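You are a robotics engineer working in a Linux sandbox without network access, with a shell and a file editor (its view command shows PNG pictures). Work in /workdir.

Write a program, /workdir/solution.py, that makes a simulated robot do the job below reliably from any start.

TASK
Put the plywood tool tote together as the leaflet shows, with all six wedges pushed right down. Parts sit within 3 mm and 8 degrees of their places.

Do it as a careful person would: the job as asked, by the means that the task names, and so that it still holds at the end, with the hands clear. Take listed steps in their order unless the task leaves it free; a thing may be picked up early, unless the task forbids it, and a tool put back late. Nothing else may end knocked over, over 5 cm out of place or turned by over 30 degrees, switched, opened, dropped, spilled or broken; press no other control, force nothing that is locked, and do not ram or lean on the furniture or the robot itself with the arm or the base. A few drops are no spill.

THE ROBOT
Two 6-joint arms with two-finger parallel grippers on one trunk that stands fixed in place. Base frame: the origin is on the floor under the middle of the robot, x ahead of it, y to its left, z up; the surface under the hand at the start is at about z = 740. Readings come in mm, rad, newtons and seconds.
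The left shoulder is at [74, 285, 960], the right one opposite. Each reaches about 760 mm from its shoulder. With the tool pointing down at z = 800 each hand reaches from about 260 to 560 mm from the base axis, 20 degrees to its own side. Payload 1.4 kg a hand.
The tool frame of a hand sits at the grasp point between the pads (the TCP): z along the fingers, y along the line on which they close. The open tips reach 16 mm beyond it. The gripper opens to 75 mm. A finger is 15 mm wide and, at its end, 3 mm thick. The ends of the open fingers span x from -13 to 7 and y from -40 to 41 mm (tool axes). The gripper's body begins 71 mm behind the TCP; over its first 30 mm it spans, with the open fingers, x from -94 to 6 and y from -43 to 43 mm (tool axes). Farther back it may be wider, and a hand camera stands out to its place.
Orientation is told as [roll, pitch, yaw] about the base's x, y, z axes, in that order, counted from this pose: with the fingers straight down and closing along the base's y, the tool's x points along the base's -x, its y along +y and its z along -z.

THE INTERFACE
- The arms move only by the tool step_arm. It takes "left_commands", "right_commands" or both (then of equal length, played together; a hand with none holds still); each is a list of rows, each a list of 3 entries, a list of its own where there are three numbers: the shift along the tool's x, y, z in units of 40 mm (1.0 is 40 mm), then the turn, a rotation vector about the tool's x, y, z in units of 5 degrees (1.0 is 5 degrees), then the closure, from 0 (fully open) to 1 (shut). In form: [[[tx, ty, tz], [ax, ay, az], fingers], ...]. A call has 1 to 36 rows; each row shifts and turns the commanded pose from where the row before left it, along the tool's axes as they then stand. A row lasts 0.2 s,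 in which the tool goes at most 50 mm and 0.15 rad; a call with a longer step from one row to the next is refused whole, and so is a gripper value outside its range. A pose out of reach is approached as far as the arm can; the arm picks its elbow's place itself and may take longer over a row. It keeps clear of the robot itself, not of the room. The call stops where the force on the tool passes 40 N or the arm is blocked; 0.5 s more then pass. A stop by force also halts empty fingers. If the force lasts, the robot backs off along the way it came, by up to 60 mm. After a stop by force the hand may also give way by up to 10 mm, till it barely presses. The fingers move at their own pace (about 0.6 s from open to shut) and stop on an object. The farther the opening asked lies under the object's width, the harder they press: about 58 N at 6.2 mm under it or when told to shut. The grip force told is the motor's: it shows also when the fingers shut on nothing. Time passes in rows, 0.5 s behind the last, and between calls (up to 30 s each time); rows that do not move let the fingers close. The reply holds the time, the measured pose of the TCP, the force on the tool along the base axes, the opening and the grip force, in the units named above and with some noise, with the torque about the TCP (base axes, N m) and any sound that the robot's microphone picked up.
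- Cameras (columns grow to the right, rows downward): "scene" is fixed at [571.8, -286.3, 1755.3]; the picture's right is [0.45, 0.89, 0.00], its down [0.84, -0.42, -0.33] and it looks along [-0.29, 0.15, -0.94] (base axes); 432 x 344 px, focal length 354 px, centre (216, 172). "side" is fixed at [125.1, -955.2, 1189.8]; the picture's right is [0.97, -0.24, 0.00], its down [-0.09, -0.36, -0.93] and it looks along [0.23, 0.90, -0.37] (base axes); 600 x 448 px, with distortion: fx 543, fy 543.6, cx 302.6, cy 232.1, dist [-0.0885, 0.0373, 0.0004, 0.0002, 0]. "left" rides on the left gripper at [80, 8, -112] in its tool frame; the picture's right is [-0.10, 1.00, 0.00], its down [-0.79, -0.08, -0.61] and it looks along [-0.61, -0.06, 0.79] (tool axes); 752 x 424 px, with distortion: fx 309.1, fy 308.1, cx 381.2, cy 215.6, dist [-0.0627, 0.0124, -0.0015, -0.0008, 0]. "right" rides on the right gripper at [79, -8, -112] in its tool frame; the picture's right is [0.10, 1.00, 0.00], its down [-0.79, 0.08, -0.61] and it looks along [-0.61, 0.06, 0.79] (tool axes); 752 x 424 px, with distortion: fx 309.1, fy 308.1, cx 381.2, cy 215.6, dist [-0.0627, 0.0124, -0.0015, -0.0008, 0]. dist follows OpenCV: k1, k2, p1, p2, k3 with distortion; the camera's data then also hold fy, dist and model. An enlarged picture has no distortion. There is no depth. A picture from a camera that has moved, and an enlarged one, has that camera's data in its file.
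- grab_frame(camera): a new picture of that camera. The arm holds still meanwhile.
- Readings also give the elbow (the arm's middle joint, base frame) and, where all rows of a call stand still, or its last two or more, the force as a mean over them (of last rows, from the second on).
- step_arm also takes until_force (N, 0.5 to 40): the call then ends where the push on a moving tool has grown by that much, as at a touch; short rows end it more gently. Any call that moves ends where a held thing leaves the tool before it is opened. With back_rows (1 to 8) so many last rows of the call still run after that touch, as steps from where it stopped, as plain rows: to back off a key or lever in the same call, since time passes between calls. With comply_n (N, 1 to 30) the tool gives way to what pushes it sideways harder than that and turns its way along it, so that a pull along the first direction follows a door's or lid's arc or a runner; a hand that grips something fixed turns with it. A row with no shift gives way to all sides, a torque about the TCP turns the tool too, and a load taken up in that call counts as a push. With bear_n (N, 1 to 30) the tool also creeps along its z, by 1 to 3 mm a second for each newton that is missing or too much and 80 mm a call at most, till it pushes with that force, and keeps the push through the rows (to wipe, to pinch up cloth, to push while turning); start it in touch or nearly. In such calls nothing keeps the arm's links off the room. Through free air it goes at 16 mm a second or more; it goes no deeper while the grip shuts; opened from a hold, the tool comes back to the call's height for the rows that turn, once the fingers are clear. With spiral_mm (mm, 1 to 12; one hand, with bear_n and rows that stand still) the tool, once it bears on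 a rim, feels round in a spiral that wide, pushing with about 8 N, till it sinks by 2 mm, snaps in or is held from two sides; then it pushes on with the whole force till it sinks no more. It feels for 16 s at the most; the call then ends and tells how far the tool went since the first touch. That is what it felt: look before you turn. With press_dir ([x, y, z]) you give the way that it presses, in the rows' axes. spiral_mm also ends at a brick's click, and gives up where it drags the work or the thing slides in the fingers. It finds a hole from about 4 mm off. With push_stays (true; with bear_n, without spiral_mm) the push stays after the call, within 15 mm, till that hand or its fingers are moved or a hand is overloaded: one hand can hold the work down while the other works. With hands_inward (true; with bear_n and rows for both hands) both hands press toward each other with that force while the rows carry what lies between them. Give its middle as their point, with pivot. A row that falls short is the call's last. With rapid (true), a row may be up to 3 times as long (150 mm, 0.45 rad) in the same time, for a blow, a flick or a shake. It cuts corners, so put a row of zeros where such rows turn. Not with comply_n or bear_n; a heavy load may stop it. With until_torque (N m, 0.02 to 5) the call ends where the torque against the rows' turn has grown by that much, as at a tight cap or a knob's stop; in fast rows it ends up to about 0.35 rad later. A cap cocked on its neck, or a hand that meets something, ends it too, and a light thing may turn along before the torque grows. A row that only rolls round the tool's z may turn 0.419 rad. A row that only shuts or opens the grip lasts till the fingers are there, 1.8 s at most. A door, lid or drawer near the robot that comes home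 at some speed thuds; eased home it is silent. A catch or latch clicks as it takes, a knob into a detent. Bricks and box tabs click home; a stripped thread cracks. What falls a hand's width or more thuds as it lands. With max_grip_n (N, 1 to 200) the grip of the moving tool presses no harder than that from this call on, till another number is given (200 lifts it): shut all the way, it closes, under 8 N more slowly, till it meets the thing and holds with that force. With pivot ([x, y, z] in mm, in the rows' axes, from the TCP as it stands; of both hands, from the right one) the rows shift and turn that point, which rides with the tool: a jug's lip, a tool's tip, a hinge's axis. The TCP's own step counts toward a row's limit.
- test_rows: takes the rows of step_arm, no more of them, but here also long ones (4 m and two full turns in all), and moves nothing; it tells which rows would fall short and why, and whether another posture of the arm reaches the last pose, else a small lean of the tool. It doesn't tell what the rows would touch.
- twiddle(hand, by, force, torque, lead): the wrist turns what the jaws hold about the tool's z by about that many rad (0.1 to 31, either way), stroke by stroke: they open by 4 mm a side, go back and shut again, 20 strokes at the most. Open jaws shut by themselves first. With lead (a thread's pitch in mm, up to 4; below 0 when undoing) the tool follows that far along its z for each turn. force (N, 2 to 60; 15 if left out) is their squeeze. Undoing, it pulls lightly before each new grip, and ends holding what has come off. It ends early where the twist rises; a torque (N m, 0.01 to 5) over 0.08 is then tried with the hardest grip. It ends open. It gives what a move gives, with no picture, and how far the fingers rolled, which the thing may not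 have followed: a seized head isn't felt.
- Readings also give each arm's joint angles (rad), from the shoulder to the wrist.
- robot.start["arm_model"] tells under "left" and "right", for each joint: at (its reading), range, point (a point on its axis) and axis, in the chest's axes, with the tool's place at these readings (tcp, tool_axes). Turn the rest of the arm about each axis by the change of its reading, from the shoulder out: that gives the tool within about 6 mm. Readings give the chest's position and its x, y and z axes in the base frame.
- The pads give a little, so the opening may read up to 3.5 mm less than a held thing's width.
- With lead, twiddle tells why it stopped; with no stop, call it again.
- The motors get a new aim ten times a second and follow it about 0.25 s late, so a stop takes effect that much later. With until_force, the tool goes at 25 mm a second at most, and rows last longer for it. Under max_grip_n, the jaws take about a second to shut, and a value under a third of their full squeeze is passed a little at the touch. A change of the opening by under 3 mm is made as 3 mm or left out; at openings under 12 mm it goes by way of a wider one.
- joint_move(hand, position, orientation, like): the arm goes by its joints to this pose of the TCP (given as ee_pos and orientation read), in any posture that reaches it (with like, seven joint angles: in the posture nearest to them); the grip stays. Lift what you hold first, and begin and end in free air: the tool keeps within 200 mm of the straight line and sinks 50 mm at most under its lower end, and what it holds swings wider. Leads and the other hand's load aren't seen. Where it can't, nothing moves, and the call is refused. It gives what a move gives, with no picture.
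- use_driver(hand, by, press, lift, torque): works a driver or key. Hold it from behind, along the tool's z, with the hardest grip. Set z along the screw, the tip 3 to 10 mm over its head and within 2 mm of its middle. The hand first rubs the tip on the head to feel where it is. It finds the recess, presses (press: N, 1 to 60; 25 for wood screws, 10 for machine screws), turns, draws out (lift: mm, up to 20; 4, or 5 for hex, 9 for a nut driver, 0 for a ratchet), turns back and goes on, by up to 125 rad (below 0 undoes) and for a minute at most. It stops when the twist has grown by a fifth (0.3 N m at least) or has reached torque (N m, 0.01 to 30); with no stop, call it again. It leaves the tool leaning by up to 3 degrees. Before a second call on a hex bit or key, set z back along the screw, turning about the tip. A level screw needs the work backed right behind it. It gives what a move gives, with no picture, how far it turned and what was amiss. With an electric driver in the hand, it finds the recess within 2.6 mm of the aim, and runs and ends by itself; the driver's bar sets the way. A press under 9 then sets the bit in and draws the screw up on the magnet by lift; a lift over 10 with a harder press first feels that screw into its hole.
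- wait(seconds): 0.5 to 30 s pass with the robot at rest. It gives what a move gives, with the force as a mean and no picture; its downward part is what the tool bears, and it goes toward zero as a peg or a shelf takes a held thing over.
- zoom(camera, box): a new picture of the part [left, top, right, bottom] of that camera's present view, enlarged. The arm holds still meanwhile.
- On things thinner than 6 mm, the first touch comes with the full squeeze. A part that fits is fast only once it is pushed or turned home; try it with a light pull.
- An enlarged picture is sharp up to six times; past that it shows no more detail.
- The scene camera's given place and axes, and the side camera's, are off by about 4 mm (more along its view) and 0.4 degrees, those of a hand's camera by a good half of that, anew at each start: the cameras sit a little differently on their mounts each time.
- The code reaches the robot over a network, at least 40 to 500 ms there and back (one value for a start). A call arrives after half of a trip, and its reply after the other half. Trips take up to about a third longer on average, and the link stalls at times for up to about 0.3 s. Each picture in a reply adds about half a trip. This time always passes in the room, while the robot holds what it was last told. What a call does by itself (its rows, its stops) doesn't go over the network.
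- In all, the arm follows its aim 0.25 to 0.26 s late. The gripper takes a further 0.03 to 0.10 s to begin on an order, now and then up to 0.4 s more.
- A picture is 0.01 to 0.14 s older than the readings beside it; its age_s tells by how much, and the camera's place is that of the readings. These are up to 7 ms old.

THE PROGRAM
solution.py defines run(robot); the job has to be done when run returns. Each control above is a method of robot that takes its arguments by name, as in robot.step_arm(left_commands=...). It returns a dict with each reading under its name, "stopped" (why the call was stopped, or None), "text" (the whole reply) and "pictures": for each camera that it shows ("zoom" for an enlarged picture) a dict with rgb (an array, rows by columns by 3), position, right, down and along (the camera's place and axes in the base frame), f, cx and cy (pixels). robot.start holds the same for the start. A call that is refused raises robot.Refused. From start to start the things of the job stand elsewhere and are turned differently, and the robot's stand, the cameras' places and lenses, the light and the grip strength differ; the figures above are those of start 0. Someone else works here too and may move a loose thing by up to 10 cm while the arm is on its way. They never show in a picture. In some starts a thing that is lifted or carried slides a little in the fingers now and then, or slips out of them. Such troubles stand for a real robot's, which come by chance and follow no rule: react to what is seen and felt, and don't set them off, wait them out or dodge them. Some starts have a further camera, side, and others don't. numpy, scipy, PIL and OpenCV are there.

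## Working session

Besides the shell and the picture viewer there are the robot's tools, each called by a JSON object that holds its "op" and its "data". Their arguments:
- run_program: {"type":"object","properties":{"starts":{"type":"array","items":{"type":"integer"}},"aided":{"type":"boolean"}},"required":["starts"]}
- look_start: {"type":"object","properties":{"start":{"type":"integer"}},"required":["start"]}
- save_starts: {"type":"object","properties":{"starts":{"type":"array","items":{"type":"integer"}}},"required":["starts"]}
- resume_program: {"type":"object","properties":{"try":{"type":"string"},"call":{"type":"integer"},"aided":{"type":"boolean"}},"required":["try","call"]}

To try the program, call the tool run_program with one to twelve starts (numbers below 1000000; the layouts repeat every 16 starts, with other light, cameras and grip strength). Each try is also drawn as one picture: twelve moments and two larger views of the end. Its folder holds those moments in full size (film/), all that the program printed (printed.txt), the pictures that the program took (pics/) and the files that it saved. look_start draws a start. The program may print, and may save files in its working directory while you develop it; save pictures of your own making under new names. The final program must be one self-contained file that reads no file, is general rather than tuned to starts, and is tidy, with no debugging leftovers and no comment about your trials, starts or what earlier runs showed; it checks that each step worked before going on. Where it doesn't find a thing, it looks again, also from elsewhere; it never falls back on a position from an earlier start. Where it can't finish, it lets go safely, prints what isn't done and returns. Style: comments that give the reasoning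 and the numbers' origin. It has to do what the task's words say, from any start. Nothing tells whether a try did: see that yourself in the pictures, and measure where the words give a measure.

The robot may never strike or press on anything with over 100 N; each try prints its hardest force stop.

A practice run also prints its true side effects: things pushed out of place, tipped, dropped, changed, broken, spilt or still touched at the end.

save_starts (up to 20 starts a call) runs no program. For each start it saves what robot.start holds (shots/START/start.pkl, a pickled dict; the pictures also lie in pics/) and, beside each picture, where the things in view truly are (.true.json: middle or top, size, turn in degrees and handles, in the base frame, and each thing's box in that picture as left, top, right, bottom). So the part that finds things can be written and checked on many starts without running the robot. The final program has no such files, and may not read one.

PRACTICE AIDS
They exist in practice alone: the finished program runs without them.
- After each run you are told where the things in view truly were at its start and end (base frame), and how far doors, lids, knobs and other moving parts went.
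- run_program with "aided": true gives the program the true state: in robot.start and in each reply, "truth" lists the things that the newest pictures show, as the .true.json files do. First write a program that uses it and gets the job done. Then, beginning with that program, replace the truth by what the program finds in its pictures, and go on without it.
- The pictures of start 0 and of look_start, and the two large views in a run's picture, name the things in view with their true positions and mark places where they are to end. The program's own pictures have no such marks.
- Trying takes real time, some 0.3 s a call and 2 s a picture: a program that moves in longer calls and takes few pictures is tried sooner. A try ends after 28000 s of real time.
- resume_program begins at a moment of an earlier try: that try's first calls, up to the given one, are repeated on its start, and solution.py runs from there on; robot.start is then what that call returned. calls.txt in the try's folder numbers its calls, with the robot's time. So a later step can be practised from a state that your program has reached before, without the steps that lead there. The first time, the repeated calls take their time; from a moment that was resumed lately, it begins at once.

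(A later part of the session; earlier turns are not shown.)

View /workdir/runs/048_start312/film.png

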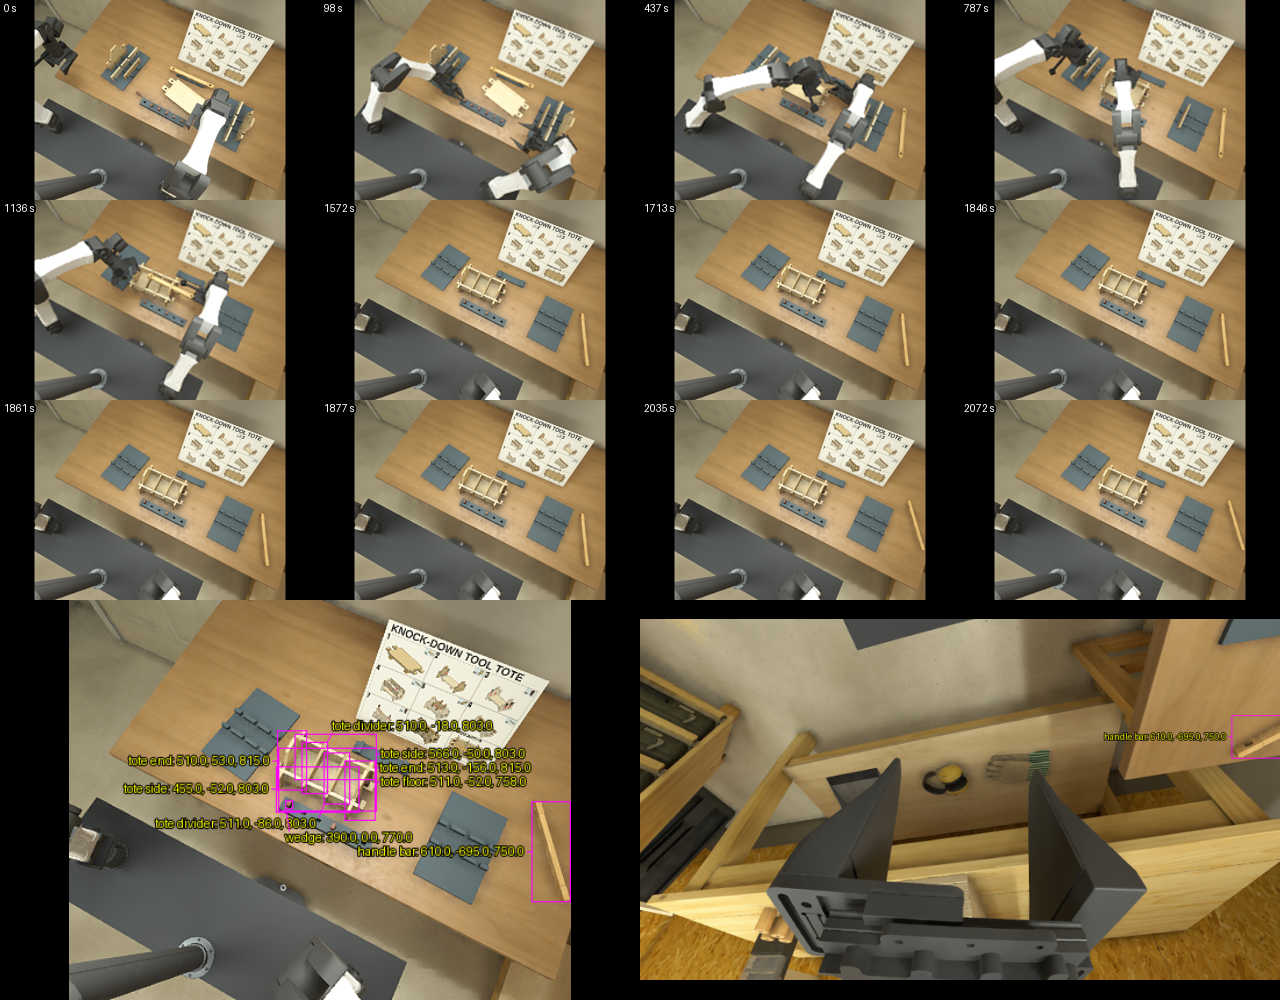

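View /workdir/runs/048_start324/film.png

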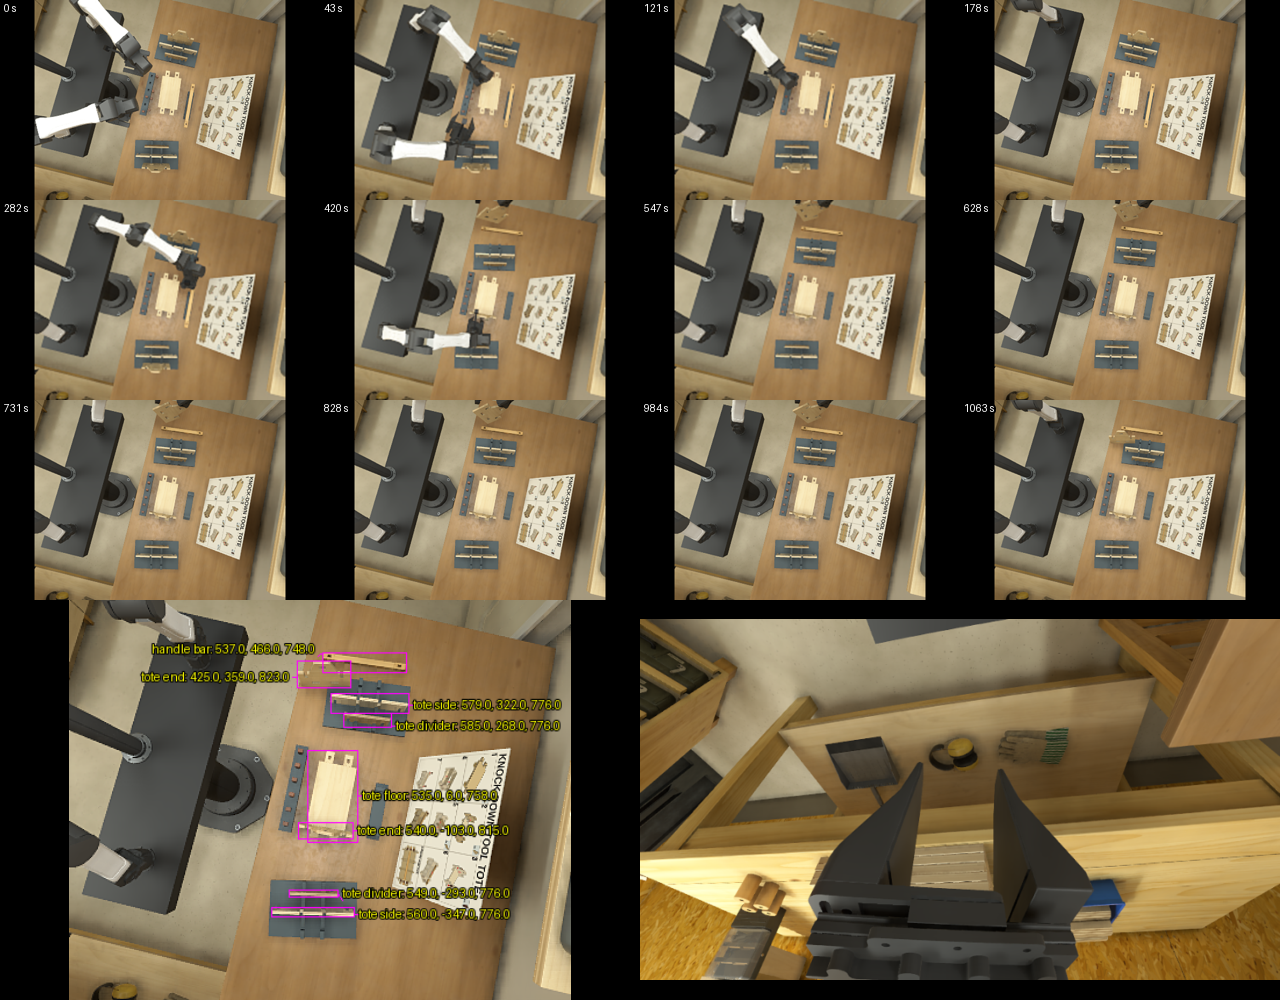

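```bash
cd /workdir; cat src/k_job.py
```

```text
# ---------------------------------------------------------------------------
# Finding again what has been moved or dropped
# ---------------------------------------------------------------------------

class Finder(Worker):
    def close_views(self, points):
        """Close pictures of the points: from above, and then from each free hand."""
        yield self.picture(self.scene, points, 60)
        for arm in sorted(self.arms, key=lambda a: -a.sign * points[:, 1].mean()):
            try:
                if not arm.held:
                    self.hand_view(arm, points, 200)
                    yield self.picture(arm.camera, points, 60)
            except Trouble:
                pass

    def is_there(self, part):
        local, stands = part.local, part.parent is not None and part.parent.shape in (HOLDER, REST)
        for picture in self.close_views(apply(part.T, part.shape.outline)):
            fit = self.place([picture], part, [(local, on_table(6, 2))]) if stands else self.fit([picture])
            count, share = fit.seen(part)
            if count >= 25 and not 0.4 < share < 0.6:
                return share > 0.5
        return True

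    def find_in_seat(self, part):
        """Looks whether a part that has gone from beside an open seat has dropped into it, or part of the way."""
        seats = [seat for step in self.steps for seat in step if seat.shape is part.shape and not seat.part]
        gaps = [norm((seat.at()[:3, 3] - part.T[:3, 3]) * (1, 1, 0.5)) - seat.depth for seat in seats]
        if min(gaps, default=np.inf) > 30:
            return False
        seat = seats[np.argmin(gaps)]
        way, before = seat.facing(part), part.T
        guesses = [before] + [way.at(short) for short in np.arange(0, min(seat.depth, 60), 8)]
        points = np.vstack([apply(T, part.shape.outline) for T in (before, way.at())])
        for picture in itertools.islice(self.close_views(points), 1, None):
            found, basis = [], loose(1.2 + 2.5 * np.abs(way.direction()), 3)
            for part.T in guesses:
                fit = Fit([picture], [part], self.hiders() + [part], {part: basis}, 3)
                if fit.agrees([part], 25, 0.65) and offsets(part, way)[0].max() < seat.depth:
                    found.append((fit.score, part.T))
            if found:
                part.T = max(found, key=lambda f: f[0])[1]
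                part.ride_on(seat.on)
                self.things.append(part)
                seat.part, seat.tries = part, 0
                return True
        part.T = before
        return False

    def resting(self, shape, T, eye):
        """The pose T, brought along the line of sight from the eye till it first touches something."""
        ray = unit(apply(T, shape.middle) - eye)
        poses = np.array([shifted(T, mm * ray) for mm in range(-180, 120, 3)])
        room = clearance(carried(poses, shape.outline), np.zeros(len(shape.outline)), self.things).min(1)
        return poses[(room < 0).argmax()]

    def fallen_poses(self, picture, part, point, reach):
        """The poses near the point at which the picture best shows the part, lying at any slant or standing."""
        shape, eye, hiders = part.shape, picture.camera.T[:3, 3], self.hiders()
        known = np.zeros(picture.size[::-1], np.uint8)
        pixels, _, span = Fit([picture], self.things, hiders, {}, 0)._points(picture)[:3]
        cv2.polylines(known, np.stack([pixels - span / 2, pixels + span / 2], 1).round().astype(np.int32), False, 1,
                      max(round(2 * GRID * picture.f[0] / norm(point - eye)), 1))
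        found = []
        for T in slanted_places(picture, shape, point, reach, known):
            for roll in [0, np.pi / 2][:1 + (shape is BAR)]:
                part.T = self.resting(shape, T @ pose(R=rot(X * roll)), eye)
                for share in (1, 0.4):
                    middle = apply(part.T, shape.middle)
                    basis = loose((3, 3, 15), (7, 7, 2), turn_onto(Z, eye - middle), middle - part.T[:3, 3])
                    fit = Fit([picture], [part], hiders + [part], {part: share * basis}, 2)
                found += [(fit.score, part.T)] if fit.agrees([part], 50, 0.55) else []
        upright = pose(-shape.low[2] * Z)
        standing = likely_places(picture, [(shape, upright)], self.around(point, reach), (0, np.pi), 8)
        standing = [T @ upright for T in standing if self.is_vacant(shape, T @ upright)]
        return [T for _, T in sorted(found, key=lambda f: -f[0])[:3]] + standing[:2]

    def rate_pose(self, part, pictures):
        """Fits the part to pictures from several sides. Returns the score, or 0 unless two of them bear it out."""
        hiders, cameras = self.things + [part], {picture.camera: loose(0.7, 0.15) for picture in pictures}
        for share in (1, 0.3):
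            basis = loose(6, 4, None, part.T[:3, :3] @ part.shape.middle)
            fit = Fit(pictures, [part], hiders, {part: share * basis, **cameras}, 3)
            T = part.T
            shares = [Fit([p], [part], hiders, {part: loose(0.3, 0.1)}, 1).agrees([part], 25, 0.6) for p in pictures]
            fit.undo()
            part.T = T
        say("    cand", apply(T, part.shape.middle).round(), T[:3, 1].round(2), fit.seen(part), shares, round(fit.score))
        return fit.score * (sum(shares) >= 2 and fit.agrees([part], 80, 0.6) and self.is_vacant(part.shape, T))

    def find_fallen(self, part):
        """Looks for a panel or the bar round where it was last known, from above and with each free hand."""
        shape, last = part.shape, part.T
        point = np.r_[apply(last, shape.middle)[:2], TABLE + 40]
        slots = [] if shape is BAR else [seat.at() for seat in self.places_to_lay(shape)[0]]
        pictures = [self.overview().fixed()]
        for reach in (180, 330):
            guesses = self.fallen_poses(pictures[0], part, point, reach)
            aim = apply(guesses[0], shape.middle) if guesses else point
            for arm in [arm for arm in self.arms if not arm.held]:
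                try:
                    pictures.append(self.hand_view(arm, aim + box(-90, 90, -90, 90, 0, 0), 290, 130).fixed())
                    guesses += self.fallen_poses(pictures[-1], part, point, reach)
                except Trouble:
                    pass
            # It may have dropped back into its holder.
            guesses += [T for T in slots if norm(T[:2, 3] - point[:2]) < 70]
            score, T = max(((self.rate_pose(part, pictures), part.T) for part.T in guesses),
                           key=lambda r: r[0], default=(0, last))
            if score > 0:
                # The bar is alike either way up.
                part.T = T @ pose(R=rot(X * np.pi * (shape is BAR and T[2, 2] < 0)))
                self.level_out(part)
                self.things.append(part)
                return
        part.T = last
        raise Trouble(f"the {part.name} is not to be seen")

    def level_out(self, part):
        """A part that is found within 5 degrees and 4 mm of lying on the bare table does so."""
        axis = np.abs(part.T[2, :3]).argmax()
        up, middle = part.T[:3, axis] * np.sign(part.T[2, axis]), apply(part.T, part.shape.middle)
        sunk = middle[2] - TABLE - (part.shape.high - part.shape.middle)[axis]
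        if angle_between(up, Z) < 5 * DEG and abs(sunk) < 4:
            part.T = twisted(part.T, np.r_[-sunk * Z, rotvec(turn_onto(up, Z))], middle)

    def find_again(self, root, overview):
        """Puts a thing on the table, with all that it carries, where it now is. Returns whether it was seen."""
        group = [root] + [thing for thing in self.group(root) if thing is not root]
        zoom = self.picture(self.scene, corners_of(group), 60)
        fit = self.fit([zoom], {root: on_table(3, 1.5)})
        if fit.seen(*group)[0] >= 30 and not fit.agrees(group, 30, 0.5) and not fit.agrees([root], 30, 0.6):
            near, far = self.around(root.T[:3, 3], 130), self.around(root.T[:3, 3], 300)
            turns = heading(root.T) + np.array([-70, 70]) * DEG
            views = itertools.chain([(overview, near), (overview, far)], ((p, far) for p in self.hand_views(near, 165)))
            zoom = next(filter(None, (self.spot(picture, group, area, turns) for picture, area in views)), None)
        if zoom and root is self.block:     # its holes repeat, so it fits nearly as well one hole off
            places = [root.T @ pose(X * k * np.diff(BLOCK_HOLES)[0]) for k in (0, -1, 1)]
            root.T = max(((Fit([zoom], [root], self.hiders(), {root: on_table(2, 1)}).score, root.T)
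                          for root.T in places), key=lambda r: r[0])[1]
        return bool(zoom)

    def take_stock(self):
        overview = self.overview()
        unseen = [root for root in [self.floor, self.block, self.rest] + self.of(HOLDER)
                  if not self.find_again(root, overview)]
        for part in [thing for thing in self.things if thing in self.doubted and thing.shape in GRASPS]:
            if part is not self.floor and not any(arm.held is part for arm in self.arms) and not self.is_there(part):
                say("LOST", part.name, part.T[:3, 3].round())
                self.lose(part)
        while self.missing:
            part = self.missing[0]
            if part.shape is WEDGE:     # the search for one may have turned up another as well
                count = 7 - sum(other.shape is WEDGE for other in self.missing)
                if len(self.of(WEDGE)) < count and not self.find_in_seat(part):
                    self.find_wedges(part.T[:3, 3], count)
            elif not self.find_in_seat(part):
                self.find_fallen(part)
            say("FOUND", self.things[-1].name, self.things[-1].T[:3, 3].round(), self.things[-1].T[2, :3].round(1))
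            self.missing.pop(0)
        self.doubted = set()
        for root in unseen:     # a fallen part may have hidden it
            if not self.find_again(root, self.overview()) and root is self.floor:
                raise Trouble("the floor is not to be seen")


# ---------------------------------------------------------------------------
# The whole job
# ---------------------------------------------------------------------------

# Taking and setting in 13 parts, with changes of grip, makes some 40 steps; these limits only end work
# that gets nowhere.
MOST_STEPS, MOST_TROUBLES, MOST_IN_A_ROW, MOST_SLIDES = 200, 25, 4, 8


class Job(Finder):
    upset = 0       # steps that have gone wrong in a row
    troubles = 0    # and in all
    slides = 0      # how often the tote has been slid

    def take_next(self):
        move = self.first_move(self.tidying_move)
        if not move and not self.fallen_panels() and self.slide_tote():
            return
        move = move or self.first_move(self.clearing_move, self.building_move)
        if not move and self.slide_tote(0.2):
            return
        move = move or self.building_move(0.9)      # the last resort leaves next to no margin
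        if not move:
            raise Trouble(f"no hand can bring a {self.open_seats()[0].kind} to its place")
        part, seat, _, arm, grasp, way = move
        say("=====", seat.kind, seat.at()[:3, 3].round(), "part", part.T[:3, 3].round(), arm.side, round(move[2], 1), *(("left", way.left, "ask", way.cost,
            "lean", round(angle_between((way.at() @ grasp["T"])[:3, 2], -Z) / DEG)) if way else ("PASS",)), "w", grasp["width"])
        arm.goal, arm.tries = seat, 0
        self.take(arm, part, grasp, 66 if part.parent is self.floor and part.shape is not WEDGE else 32)
        if way is None:
            self.pass_on(arm, [seat])

    def pass_on(self, arm, seats):
        """Passes the held part to the other hand, if that can bring it to one of the seats. Returns whether it has."""
        part, other = arm.held, arm.other
        meeting = part.shape is not WEDGE and seats and not other.held and self.meeting(arm, part, part.local, seats)
        if not meeting:
            return False
        q, grasp, other.goal = meeting
        say("  PASSING", forward(q, arm.foot)[0][:3, 3].round(), (q / DEG).round(), "w", grasp["width"])
        self.travel(arm, q)
        self.check_seen(self.watch(arm), [part], part.name)
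        arm.busy, other.tries = True, arm.tries
        self.close_on(other, part, grasp)
        part.parent, part.local = other.hand, other.lie
        other.held, other.way_out = part, None
        self.release(arm)
        self.watch(other, slip=2)
        self.park(arm)
        return True

    def lay_anywhere(self, arm):
        """Lowers the held part onto a clear patch of the table, as flat as may be, lets go and looks for it anew."""
        part = arm.held
        lies = WEDGE_LIES if part.shape is WEDGE else LIES[part.shape]
        spots = self.clearings(part.shape, lies[-1:]) @ (*part.shape.middle, 1)
        hands = self.downward(900, 75)
        corners = carried(hands, apply(part.local, part.shape.corners))
        hands[:, :2, 3] = np.resize(spots, (len(hands), 4))[:, :2] - corners.mean(1)[:, :2]
        hands[:, 2, 3] = TABLE + 2 - corners[..., 2].min(1)
        wide = arm.grasp["width"] + arm.grasp["gape"]
        stages = [(hands, wide), (shifted(hands, 50 * Z), wide), (backed(hands, arm.grasp["depth"] + 15), wide)]
        costs = self.rate(arm, stages, self.obstacles(arm, other=False), 0.3) + np.ptp(corners[..., 2], axis=1) / 60
        if costs.min() == np.inf:
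            raise Trouble(f"the {part.name} can't be put anywhere")
        say("LAY ANYWHERE", hands[costs.argmin()][:3, 3].round())
        self.travel(arm, arm.angles(shifted(hands[costs.argmin()], 50 * Z)))
        must(arm.line(hands[costs.argmin()], 6, 0.6))
        arm.relax()
        self.lose(part)
        self.release(arm)
        self.take_stock()

    def tick_off(self, seat):
        """Notes that a part is right in. Driving a wedge draws the floor along by some mm, and an
        end that has none stays behind; so that has to be looked at again."""
        seat.part.home, seat.tries = seat.facing(seat.part).local, 0
        for end in self.steps[0] if seat in self.steps[1] else []:
            if end.part and not self.is_wedged(end):
                end.part.home = None

    def set_down(self, arm):
        """Puts what the arm holds into the seat that it is meant for or, failing that, where it can be taken anew."""
        part, arm.tries = arm.held, arm.tries + 1
        if arm.goal.kind == "wedge" and (arm.tries == 3 or arm.goal not in self.open_seats()):
            arm.tries = max(arm.tries, 3)
            # The bar or an end may have slid over the hole.
            for seat in self.steps[4] if arm.goal.on is self.bar else self.steps[0]:
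                if seat.part:
                    seat.part.home = None
        places = self.places_to_lay(part.shape)
        options = [[arm.goal]] * (arm.tries <= 2) + (places if arm.tries <= 3 else places[::-1])
        in_joint = arm.goal.part is part and offsets(part, arm.goal.facing(part))[0].min() < arm.goal.depth
        options = [[arm.goal]] if in_joint else options     # carrying it off would drag the tote along
        tried = ((seat, self.bring(arm, seat)) for seat in itertools.chain(*options))
        seat, way = next((pair for pair in tried if pair[1]), (None, None))
        if not way and in_joint:
            part.ride_on(self.floor)
            self.release(arm)
            raise Trouble(f"the {part.name} can't be pushed right in")
        if not way:
            if arm.tries > 4 or not any(self.pass_on(arm, seats) for seats in options):
                self.lay_anywhere(arm)
            return
        say("  way", way.kind, "left", way.left, "ask", way.cost)
        arm.failures.append(way.at() @ inv(part.local))     # till it has worked
        try:
            eyes = self.feed(arm, way)
            arm.failures.pop()
        except Trouble:
            # A part that is in its joint would drag the tote along if it were drawn out; it is let go and pressed home.
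            if not (arm.has_hold() and way.depth and offsets(part, way)[0].min() < way.gates[-1] - 5):
                raise
            arm.relax()
            eyes = []
        part.ride_on(way.on if way.on.shape else None)
        for other in itertools.chain(*self.steps):
            if other is seat:
                seat.part, seat.tries = part, seat.tries * (seat.part is part)
            elif other.part is part:
                other.part = None
        self.release(arm)
        right_in = self.inspect(arm, part, seat, eyes)
        self.withdraw(arm.other)
        if seat.part and right_in and not (way.left and part.shape is WEDGE):      # that one hasn't been pushed yet
            self.tick_off(seat)
        if seat.kind == "block" and not right_in and offsets(part, seat.facing(part))[0].max() > 4:
            self.inspect(self.press(part, seat, 4), part, seat)

    def drive_home(self, seat):
        """Works on a part that is in its seat but not right in. If that is of no use, it is taken out again."""
        part, seat.tries = seat.part, seat.tries + 1
        sideways = seat.kind in ("end", "bar")
        if seat.tries > len(seat.pushes) and not sideways:
            seat.part = None
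        elif self.inspect(None if sideways else self.press(part, seat, seat.pushes[seat.tries - 1]), part, seat):
            self.tick_off(seat)
        elif seat.kind == "bar":
            self.centre_bar(seat)
        elif seat.kind == "end":
            plan = self.plan([part], [seat], 0.6).get((part, seat))
            if plan is None or seat.tries > 6:
                raise Trouble("an end can't be pushed right on")
            _, arm, grasp, _ = plan
            arm.goal, arm.tries = seat, 0
            self.take(arm, part, grasp, 0)

    def centre_bar(self, seat):
        """Draws the bar, which lies in both windows, to the middle of the tote."""
        bar, middle = self.bar, seat.facing(self.bar).local
        bar.local = bar.home = shifted(middle, X * bar.local[0, 3])
        cost, *handle = self.best_handle([bar], [pose(-bar.home[0, 3] * self.floor.T[:3, 0])], self.group(bar))
        if cost == np.inf or seat.tries > 6:
            raise Trouble("the bar can't be brought to the middle")
        arm = handle[0]
        say("CENTRE BAR", bar.home[0, 3].round(1), arm.side, round(cost, 1), apply(handle[2]["T"], FINGERTIP * Z).round(), handle[2]["width"])
        with self.handling(*handle):
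            along = self.floor.T[:3, 0]
            goal = shifted(arm.hand.T, -bar.home[0, 3] * along)
            must(arm.settle(goal, lambda: abs((arm.hand.T - goal)[:3, 3] @ along) / 0.7))
            bar.local, bar.home = middle, None      # it is looked at once more
            arm.relax()

    def slide_tote(self, gain=None):
        """Slides the tote to where it suits the hands better. Returns whether there was such a move."""
        # Most is gained before the ends go on.
        gain = gain or (2.5 if any(seat.part for seat in self.steps[0]) else 1.0)
        move = self.slides < MOST_SLIDES and self.sliding_move(gain)
        if not move:
            return False
        arm, part, grasp, goal = move
        self.slides += 1
        with self.handling(arm, part, grasp):
            grip = inv(self.floor.T) @ arm.hand.T
            stopped = arm.line(goal @ grip, 6, 0.6, 3)
            arm.relax()
            self.floor.T = twisted(self.floor.T, difference(arm.hand.T @ inv(grip), self.floor.T) * FLAT)
        must(stopped)
        self.take_stock()
        return True

    def regroup(self):
        """Gets the hands out of the work and looks at the whole bench again."""
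        for arm in self.arms:
            if arm.held and arm.gap < 4:
                part, arm.held = arm.held, None
                self.lose(part)
                arm.set_opening(10)     # the robot may stop one more call for what has left the fingers
            elif arm.held and not arm.has_hold():       # it has turned in the fingers, and is only laid down
                arm.grasp["width"], arm.tries = arm.gap + 1, 3
        for arm in sorted(self.arms, key=lambda a: a.held is None):
            self.withdraw(arm)
        for arm in self.arms:
            if arm.held:
                self.examine(arm)
        self.take_stock()
        # A held part's grip was chosen for where the tote lay.
        if any(arm.held and arm.goal.on is self.floor for arm in self.arms):
            self.slide_tote()

    def review(self):
        """A last look at the tote from either side. Returns whether every part is still in its place."""
        for arm in self.arms:
            points = corners_of(self.group(self.floor))
            self.hand_view(arm, points[arm.sign * (points[:, 1] - self.floor.T[1, 3]) > 0], 240)
        self.doubted &= set(self.group(self.floor))
        if self.doubted:
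            say("DOUBTED", [(t.name, t.T[:3, 3].round()) for t in self.doubted])
            self.take_stock()
        return not self.open_seats()

    def step(self):
        """Does the next thing that there is to do. Returns whether the tote is finished."""
        holding = [arm for arm in self.arms if arm.held]
        unfinished = [seat for seat in self.open_seats() if seat.part]
        if not self.steps:
            self.survey()
            self.steps = self.seats()
        elif self.upset:
            self.regroup()
        elif holding:
            self.set_down(holding[0])
        elif unfinished:
            self.drive_home(unfinished[0])
        elif not self.open_seats():
            return self.review()
        elif self.doubted:
            say("DOUBTED", [(t.name, t.T[:3, 3].round()) for t in self.doubted])
            self.regroup()
        else:
            self.take_next()
        return False

    def attempt(self, action):
        """Runs the action and notes whether it has gone wrong; a fit that breaks down counts as that, too."""
        try:
            result, self.upset = action(), 0
            return result
        except (Trouble, self.robot.Refused, ValueError) as trouble:
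            say("TROUBLE", trouble)
            print(f"Hitch: {trouble}.")
            self.upset, self.troubles = self.upset + 1, self.troubles + 1
            return None

    def stand_down(self):
        """Lays down what is still held, and takes the hands away."""
        for arm in self.arms * 3:
            self.attempt(lambda: self.withdraw(arm))
            if arm.held and arm.gap > 4:
                arm.tries = max(arm.tries, 3)
                self.attempt(lambda: self.set_down(arm))
        for arm in self.arms:
            if arm.held:        # no place will take it: it is lowered onto whatever is under it
                points, bodies = corners_of([arm.held]), self.obstacles(arm)
                drop = next(mm for mm in range(0, 900, 2)
                            if clearance(points[None] - mm * Z, np.zeros(len(points)), bodies).min() < 3)
                self.attempt(lambda: arm.line(shifted(arm.hand.T, -drop * Z), 6))
                arm.held.ride_on(None)
                arm.held = None
                self.attempt(lambda: arm.set_opening(75))
        for arm in self.arms * 2:
            self.attempt(lambda: self.park(arm, 105))

    def work(self):
        finished = False
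        for _ in range(MOST_STEPS):
            finished = self.attempt(self.step)
            if finished or self.upset >= MOST_IN_A_ROW or self.troubles >= MOST_TROUBLES:
                break
        self.stand_down()
        if finished:
            print("The tote is together and all six wedges are down.")
        else:
            left = [seat.kind for step in self.steps for seat in step if not seat.is_done()]
            left = [kind for k, kind in enumerate(left) if kind != "bar" or "bar" in left[:k]]
            print(f"Not done: {', '.join(left) or ('the last check' if self.steps else 'finding the parts')}.")


def run(robot):
    Job(robot).work()
```

```bash
cd /workdir; cat src/j_work.py | head -420
```

```text
# ---------------------------------------------------------------------------
# Taking a part and setting it in
# ---------------------------------------------------------------------------

IN_PLANE = np.array([1, 0, 1, 0, 1, 0])     # the pads square a part up; only these ways can it lie off between them


def offsets(part, way, up=0.0):
    """How far the part's key points lie short of their seat, and how they lie beside the way there."""
    gaps = apply(way.at(), way.keys) + up * Z - apply(part.T, way.keys)
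    short = gaps @ way.direction()
    return short, gaps - np.outer(short, way.direction())


def is_pinched(part):
    """Whether a part that rides on a hand reaches in between its pads."""
    pads = np.array([(x, 0, z) for x in (-6, 0, 5) for z in (FINGERTIP, 8, 0, -10)])
    return part.shape.distance(apply(inv(part.local), pads)).min() < 1


class Worker(Planner):
    # Seeing the part

    def views(self, arm, part, eyes, points, whole, get):
        """Pictures for placing a part: a wedge needs an enlarged one, the other parts fill the view as it is."""
        pictures = [get(arm.camera)] if whole or part.shape is not WEDGE else []
        if part.shape is WEDGE:
            pictures.append(get(arm.camera, corners_of([part]), 32))
        return pictures + [get(eye, points, 45) for eye in eyes]

    def place(self, pictures, part, guesses):
        """Fits all that is in view. The part has few edges beside the rest, so it also gets a search of its own
        from each guess (a pose on its parent and its looseness). Later ones have to do clearly better; the second
        is tried only if the first isn't good, and the rest only if both are poor."""
        part.local, basis = guesses[0]
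        fit = self.fit(pictures, {part: basis}, 3)
        best = joint = (fit.seen(part)[1] + 0.03, part.local)
        held = any(arm.held is part for arm in self.arms)
        for k, (part.local, looseness) in enumerate(guesses):
            count, share = Fit(pictures, [part], self.hiders(), {part: looseness}, 4).seen(part)
            possible = count > 0.6 * fit.seen(part)[0] and (not held or is_pinched(part))
            best = max(best, (share * possible - 0.07 * min(k, 2), part.local), key=lambda b: b[0])
            if k < 2 and (best[0] > 0.8 - 0.2 * k or fit.seen(part)[0] < 12):
                break
        part.local = best[1]
        return fit if best is joint else self.fit(pictures, {part: basis / 3}, 1)

    def is_plausible(self, fit, bodies):
        """Where things are right, 60 % or more of their edges are found, and elsewhere some 30 %."""
        count, share = fit.seen(*bodies)
        return count < 12 or share > 0.42

    def check_seen(self, fit, bodies, name):
        if not self.is_plausible(fit, bodies):
            raise Trouble(f"the {name} is not where it should be")

    def sight(self, arm, part, whole):
        """Places the hand and a part that it is about to take."""
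        play = ((0.6, 0.4, 0.3), (1, 1, 2)) if part.shape is WEDGE else ((1, 0.3, 0), (0.1, 0, 0.2))
        pictures = self.views(arm, part, [], None, whole, self.picture)
        fit = self.fit(pictures, {part: loose(*play, part.T)} if part.parent and part.home is None else {}, 3)
        if not self.is_plausible(fit, [part]):
            self.doubted.add(part)
            if part.shape is WEDGE:
                self.lose(part)
            raise Trouble(f"the {part.name} is not where it should be")

    def in_hand(self, arm, slip):
        """How a held part may lie between the pads: it slides by slip mm and swings about the fingertips.
        The bar, held by two edges, may also have rolled a little."""
        part, tips = arm.held, apply(arm.hand.T, FINGERTIP * Z)
        basis = loose((slip, 0.3, slip), (0.6, 1.5 * slip, 0.7), arm.hand.T, tips - part.T[:3, 3])
        return np.hstack([basis, loose(0, (2 * slip, 0, 0), part.T)]) if arm.holds_by_edges() else basis

    def watch(self, arm, eyes=(), points=None, whole=False, slip=0.8):
        """Places the held part and what is round it, by the hand's own camera and the other eyes."""
        part, meant = arm.held, arm.grasp["T"]
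        if not arm.has_hold():
            raise Trouble(f"the {part.name} has slipped out")
        off = difference(inv(arm.lie @ meant), np.eye(4))
        local = arm.lie if part.shape is BAR else inv(meant @ twisted(np.eye(4), off * IN_PLANE))
        pictures = self.views(arm, part, eyes, points, whole, self.picture)
        # It may have slid down between the pads, or swung about the fingertips.
        down, wide = unit(arm.hand.T[2, :3] * (-1, 0, -1)), self.in_hand(arm, 5)
        slides = np.r_[0, np.arange(12, max(arm.grasp["depth"], 45), 10)]
        moves = [np.r_[mm * down, 0, 0, 0] for mm in slides] + [np.r_[0, 0, 0, Y * a * DEG] for a in (-45, -22, 22, 45)]
        starts = [local] + [inv(meant)] * int(norm(off[:3]) > 8)        # an earlier slide may have been misjudged
        guesses = [(twisted(start, move, FINGERTIP * Z), wide) for start in starts for move in moves]
        fit = self.place(pictures, part, [(local, self.in_hand(arm, slip))] + guesses)
        # The hand's own camera gives the same picture each time, with the same error in depth, which mustn't add up.
        moved = norm(apply(part.local, part.shape.corners) - apply(local, part.shape.corners), axis=1).max()
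        if eyes or moved > 2:
            arm.lie = part.local
        arm.has_slid = not eyes and (arm.has_slid or moved > 8)
        say("     in hand", (difference(inv(part.local @ meant), np.eye(4)) / SHIFT_TURN).round(1), fit.seen(part))
        return fit

    def examine(self, arm):
        """A hand's own camera sees a panel edge on, and may miss that it has slid. So the other looks from aside."""
        part, other = arm.held, arm.other
        points = np.vstack([corners_of([part]), corners_of([part]) - 40 * Z])

        def cost():
            view = self.imagined(other.camera)
            aside = abs(unit(other.camera.T[:3, 3] - points.mean(0)) @ arm.hand.T[:3, 1])
            seen = self.count_seen(view, part) / len(part.shape.edge)
            return -4 * aside * seen - 0.2 * min(len(self.in_view([view])), 3)

        bodies, q = self.obstacles(other), None
        if not other.held:
            self.ready(other, other.opening)
            q = self.best_of(other, self.viewpoints(other, points.mean(0), 220, 400, 5),
                             lambda qs: self.room(other, qs, bodies) > 25, cost)
        corners = q is not None and self.route(other, q, bodies)
        if corners:
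            self.go_by(other, corners)
            self.watch(arm, [other.camera], points, True, 2)
            self.park(other)
        else:
            self.watch(arm, [self.scene], points, True, 2)

    def inspect(self, arm, part, seat, eyes=()):
        """Places a part that has been let go, as it was left or in its seat. Returns whether it is right in."""
        way = seat.facing(part)
        if arm is None:
            arm = max(self.arms, key=lambda a: a.sign * part.T[1, 3] - 1000 * bool(a.held))
            self.hand_view(arm, apply(part.T, part.shape.outline), 150 + part.shape.radius)
        gap = min(norm(way.at()[:3, 3] - part.T[:3, 3]), 20)
        along = max(gap / 3, 3 * (seat.kind in ("end", "bar")))     # these may slide
        basis = loose(1 + np.abs(way.direction()) * along, 1.5 + gap / 3)
        points = self.focus(way, part, 0)
        if sum(self.count_seen(p, part) for p in self.views(arm, part, eyes, points, False, self.imagined)) < 20:
            self.hand_view(arm, apply(part.T, part.shape.outline), 150)
        pictures = self.views(arm, part, eyes, points, False, self.picture)
        seated = way.local if part.parent else way.at()
        fit = self.place(pictures, part, [(part.local, basis), (seated, loose(1, 1.5))])
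        short, beside = offsets(part, way)
        say("   left at", short.round(1), (beside @ way.on.T[:3, :3]).round(1).tolist(),
            (difference(part.T, way.at())[3:] @ way.on.T[:3, :3] / DEG).round(1), fit.seen(part))
        if not fit.agrees([part], 10, 0.42):
            self.lose(part)
            raise Trouble(f"the {part.name} hasn't stayed where it was put")
        # One picture tells badly how high it stands.
        if seat.kind in ("table", "rest", "holder") and short.max() < 9:
            part.T = twisted(way.at(), difference(part.T, way.at()) * FLAT)
        # Well within the task's 3 mm and 8 degrees; a wedge has to be down to what a picture can tell.
        least, most = (-3, 1.0) if part.shape is WEDGE else (-1.3, 1.3) if seat.kind == "bar" else (-3, 1.8)
        return (least < short.min() and short.max() < most and
                norm(beside, axis=1).max() < 2.8 and norm(difference(part.T, way.at())[3:]) < 6 * DEG)

    def focus(self, way, part, gate):
        """What an enlarged picture has to show of the part and its seat."""
        keys = np.vstack([apply(way.at(short), way.keys) for short in (gate - 16, gate + 10)])
        return np.vstack([keys - 40 * Z, keys + 25 * Z]) if part.shape is BAR else np.vstack([keys, corners_of([part])])

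    # Taking

    def make_room(self, arm, hands):
        """Sends the other arm away if it is near any of these poses."""
        angles = np.array([arm.angles(T) for T in hands])
        if not arm.other.busy and self.room(arm, angles, arm.other.bodies, table=False).min() < 28:
            self.park(arm.other)

    def withdraw(self, arm):
        """Takes the hand out of a tight place, by the way that was noted on going in."""
        way_out, arm.way_out, arm.busy = arm.way_out, None, False
        if way_out is not None:
            if arm.push.any():
                arm.relax()
            must(arm.line(way_out, 10, 0.5))

    def close_on(self, arm, part, grasp):
        """Brings the open fingers round the part, by sight, and shuts them."""
        def hand(back=0.0):
            return backed(part.T @ grasp["come"], back)

        def slip():
            return inv(hand(back)) @ arm.hand.T

        def miss():
            return np.abs((apply(slip(), FINGERTIP * Z) - FINGERTIP * Z) / (2.0, 1.5, 2.5)).max()

        self.ready(arm, grasp["span"] + grasp["gape"])
        arm.grasp = grasp.copy()
        arm.grasp["T"], arm.grasp["width"] = grasp["come"], grasp["span"]
        arm.failures.append(hand())     # till it has worked
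        self.make_room(arm, [hand(), hand(grasp["depth"])])
        self.travel(arm, arm.angles(hand(grasp["depth"] + HOVER)))
        self.sight(arm, part, True)
        if self.rate_taking(arm, part, np.array([grasp]), 1.0)[0] == np.inf:
            raise Trouble(f"the {part.name} can't be taken as planned")
        arm.way_out = hand(grasp["depth"] + HOVER)
        must(arm.line(hand(grasp["depth"] + 3), 15, 1.0, 3))
        self.sight(arm, part, False)
        # Fingers that enter slots are lined up first.
        for back in [grasp["depth"] + 3, 0] if grasp["gape"] < 10 else [0]:
            for _ in range(2):
                must(arm.settle(hand(back), miss))
                self.sight(arm, part, False)
                say("take miss", round(miss(), 2), difference(slip(), np.eye(4)) / SHIFT_TURN)
                if miss() < 1.2:
                    break
        arm.lie = inv(grasp["come"] @ twisted(np.eye(4), difference(slip(), np.eye(4)) * IN_PLANE))
        arm.set_opening(0)
        say("gap", arm.gap)
        if part.shape is BAR:
            arm.follow_roll()
        if not arm.has_hold():
            arm.set_opening(grasp["span"] + grasp["gape"])
            self.doubted.add(part)
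            raise Trouble(f"the fingers have missed the {part.name}")
        arm.failures.pop()

    @contextlib.contextmanager
    def handling(self, arm, part, grasp):
        """Takes hold of a part of the tote, and lets go whatever happens, since it must not be lifted."""
        self.close_on(arm, part, grasp)
        try:
            yield
        finally:
            self.release(arm)

    def take(self, arm, part, grasp, lift):
        self.close_on(arm, part, grasp)
        part.parent, part.local, part.home = arm.hand, arm.lie, None
        arm.held, arm.way_out, arm.has_slid = part, None, False
        if lift:
            must(arm.line(shifted(arm.hand.T, lift * Z), 6, 0.6))
        self.watch(arm, slip=1.0 if grasp["span"] == grasp["width"] else 2.0)

    # Setting in

    def best_way(self, arm, seat):
        """The way into the seat that suits the part as it really lies in the hand, or None."""
        grasp = np.array([arm.grasp])
        grasp["T"], grasp["span"] = inv(arm.held.local), grasp["width"] + 4 * arm.holds_by_edges()
        for allow in (0.0, 1.0):
            best = (np.inf, None)
            for way in seat.ways():
                if way.cost < best[0]:
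                    best = min(best, (self.rate_seating(arm, arm.held, way, grasp, allow)[0], way), key=lambda b: b[0])
            if best[1]:
                return best[1]
        return None

    def bring(self, arm, seat):
        """Carries the held part to just before its seat, with a look from higher up on the way in case
        someone has moved things. Returns the way in, or None if there is none with this grip."""
        def waiting(way, up):
            return shifted(way.at(way.depth + 15), up * Z + (1 + up / 20) * way.aside()) @ inv(arm.held.local)

        way = self.best_way(arm, seat)
        if way is None or seat.part is arm.held:        # the latter is in its seat already, but not right in
            return way
        self.make_room(arm, [waiting(way, 0), way.at(way.left) @ inv(arm.held.local)])
        for up in (60, 85, 40):
            q = arm.reach(waiting(way, up), 2)
            if spare(q) > 0 and self.room(arm, q, self.obstacles(arm, other=False))[0] > 15:
                self.travel(arm, q)
                fit = self.watch(arm, whole=True)
                self.check_seen(fit, self.group(seat.on), seat.on.name)
                if arm.held.shape is not WEDGE and (arm.has_slid or not fit.agrees([arm.held], 25, 0.66)):
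                    self.examine(arm)
                way = self.best_way(arm, seat)
                break
        if way:
            self.travel(arm, arm.angles(waiting(way, 0)))
            arm.way_out = waiting(way, 0)
        return way

    def footholds(self, arm, margin):
        """Angles that have the shut fingertips 18 mm over the floor, between its feet. Room between
        the ends is scarce, so the poses with the best margin(angles) are varied over a few rounds."""
        low, high = np.array([(-np.pi, 0, -np.pi, -60, -48), (np.pi, 60 * DEG, np.pi, 60, 48)])
        numbers = self.random.uniform(low, high, (1500, 5))
        for _ in range(4):
            azimuth, lean, spin, x, y = numbers.T
            T = np.tile(np.eye(4), (len(x), 1, 1))
            T[:, :3, :3] = Rotation.from_euler("ZYZ", np.c_[azimuth, np.pi - lean, spin]).as_matrix()
            T[:, :3, 3] = apply(self.floor.T, np.c_[x, y, np.full(len(x), DECK_Z + 18)])
            q = arm.reach(backed(T, FINGERTIP))
            able = spare(q) > 10 * DEG
            if not able.any():
                return q[able]
            q, margins = q[able], margin(q[able])
            best = numbers[able][np.argsort(-np.minimum(margins, 4))[:40]]
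            numbers = np.repeat(best, 8, 0) + self.random.normal(0, 0.04 * (high - low), (8 * len(best), 5))
            numbers = np.clip(numbers, low - (9, 0, 9, 0, 0), high + (9, 0, 9, 0, 0))       # the two turns have no end
        return q

    def helper_for(self, arm, way, gate):
        """Brings the other hand to where its camera best shows how the held part meets the gate. For an end
        it also holds the floor down, which is too light to stay put. Returns the further cameras to use."""
        part, other, holds = arm.held, arm.other, way.kind == "end"
        across = np.eye(3) - 0.7 * np.outer(way.direction(), way.direction())

        def doubt():
            pictures = self.views(arm, part, [other.camera], self.focus(way, part, gate), True, self.imagined)
            shown = self.in_view(pictures)
            fit = Fit(pictures, shown, self.hiders(), self.freedoms(pictures, shown, {part: self.in_hand(arm, 2)}), 0)
            spreads = fit.doubt_between(part, way.on, apply(part.T, way.keys), fit.foreseen())
            return np.sqrt(np.linalg.eigvalsh(across @ spreads @ across).max())

        def margin(qs):
            centres, radii = other.balls(qs, other.opening)
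            apart = clearance(centres, radii, ghosts, 50, table=False).min(1)
            return np.minimum(clearance(centres, radii, bodies).min(1) - (11 if holds else 25), (apart - 30) / 2)

        if way.kind not in ("end", "side", "divider", "bar", "wedge"):     # the other seats are roomy
            return []
        ghosts = []     # the working arm all along its way
        for short in np.linspace(way.left, gate + 15, 2 + int(gate / 80)):
            arm.show(arm.angles(way.at(short) @ inv(part.local)))
            ghosts += [Body("", body.shape, body.T) for body in arm.bodies + [part]]
        arm.show(arm.q, arm.aim - arm.q)
        self.ready(other, 0 if holds else 75)
        bodies, middle = self.obstacles(other), self.focus(way, part, gate).mean(0)
        options = self.footholds(other, margin) if holds else self.viewpoints(other, middle, 200, 460, 15)
        q = self.best_of(other, options, lambda qs: margin(qs) > 0, lambda: 8 * doubt(), 20)
        if q is None:
            say("no helper")
            self.park(other)
            return [self.scene]
        self.travel(other, q)
        self.fit([self.picture(other.camera)], tries=3)
        say("doubt with other", doubt())
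        if holds:
            height = apply(inv(self.floor.T), apply(other.hand.T, FINGERTIP * Z))[2] - DECK_Z
            other.busy, other.way_out = True, shifted(other.hand.T, 8 * Z)
            down = shifted(other.hand.T, -height * Z)
            must(other.line(down, 6))
            must(other.line(down, force=-14 * Z, shake=0.5, calm=3))
        return [other.camera]

    def feed(self, arm, way):
        """Lines the held part up before each gate, eases it through, and pushes it home.
        Returns the further cameras used."""
        part = arm.held
        up = 4.0 * (way.kind == "end")      # an end is lined up clear of the table, where nothing drags it
        lead = 3.5 * (way.kind in ("end", "bar"))       # a tongue may still stick on its chamfer

        def hand(short, aside=0.0 * Z):
            return shifted(way.at(short), aside) @ inv(part.local)

        def miss():
            beside = offsets(part, way, up)[1] * (1, 1, 0.3 if up else 1)
            return norm(beside, axis=1).max() / (1.6 if part.shape in (BAR, END) else 1.2)

        def look(gate, whole=False):
            fit = self.watch(arm, eyes, self.focus(way, part, gate), whole)
            self.check_seen(fit, [part], part.name)
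            self.check_seen(fit, self.group(way.on), way.on.name)
            short = offsets(part, way)[0]
            arm.way_out = shifted(arm.hand.T, way.aside() - max(way.depth + 18 - short.min(), 0) * way.direction())
            say("   at", short.round(1), (offsets(part, way)[1] @ way.on.T[:3, :3]).round(1).tolist(),
                (difference(part.T, way.at())[3:] @ way.on.T[:3, :3] / DEG).round(1), "bias", (arm.bias / DEG).round(1))
            return short.max()

        def push(short, newtons, aside=0.0 * Z, pace=4):
            point = apply(way.at(short), way.keys).mean(0)
            must(arm.line(hand(short, aside), pace, 1.0, 3, newtons * way.direction() - 3 * Z * bool(up), point))

        def passes(gate):
            for _ in range(3):
                must(arm.settle(hand(gate + 5.5, up * Z), miss))
                look(gate)
                if miss() < 1:
                    break
            if up:
                must(arm.line(hand(gate + 7, -1.5 * Z), 3, 0.8, 2))
                push(gate + 7, 0)
                push(gate - 14, 4)
            else:
                push(gate - lead - 7, 0, pace=3)
            aside = np.zeros(3)
            for radius in (2.5, 3.5, 5):
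                if look(gate) < gate - lead - 2.5:
                    return True
                if way.on is self.bar and self.bar.home[0, 3] * np.sign(way.local[0, 3]) < -2.5:
                    raise Trouble("the bar has slid, and the end covers its hole")
                # It has met the rim. Pressed on lightly, it is slid toward the opening and round it.
                aside = np.clip(aside + offsets(part, way)[1].mean(0), -6, 6)
                push(gate - lead - 1, 2.5, aside)
                must(arm.stir(way.direction(), radius))
                say("   stirred", radius, aside.round(1))
            return look(gate) < gate - lead - 2.5

        arm.busy = True
        gates = [gate for gate in way.gates if way.left + 3 < gate < offsets(part, way)[0].max() + 6]
        eyes = self.helper_for(arm, way, (gates + [0])[0])
        look((gates + [0])[0], True)
        for gate in gates:
            if way.kind == "bar" and gate != gates[0]:
                # Borne on the window's sill, the bar adds more to the tote's hold on the table than to its drag.
                for short in np.linspace(gates[0] - 15, gate + 20, 5)[1:]:
                    must(arm.line(hand(short, -3 * Z), 8, 0.8, 1))
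                    if look(gates[0]) > short + 20:
                        raise Trouble("the bar drags the tote along")
                eyes = self.helper_for(arm, way, gate)
                look(gate)
            if not any(passes(gate) for _ in range(3)):
                raise Trouble(f"the {part.name} doesn't go in")
        # A hard push that meets nothing makes the soft arm swerve, so a wedge is first lowered freely.
        # One in the bar then also draws that back to the middle.
        for _ in range(3 * (way.kind == "wedge")):
            push(way.left + 1, 0, -self.floor.T[:3, 0] * (self.bar.home[0, 3] if way.on is self.bar else 0))
            look(0)
            if way.on is not self.bar or abs(self.bar.home[0, 3]) < 1:
                break
        beyond = 0.0
        for newtons in [0] if way.left else way.pushes:
            push(way.left - beyond, newtons)
            short = look(0)
            if (-0.8 if part.shape is BAR else -np.inf) < short < 0.8:
                break
            beyond += short * (part.shape is BAR)       # it has no stop, and friction holds it back
        arm.relax()
        if way.depth and short > way.gates[-1] - 2.5:
            raise Trouble(f"the {part.name} isn't far enough in to be let go")
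        return eyes
```

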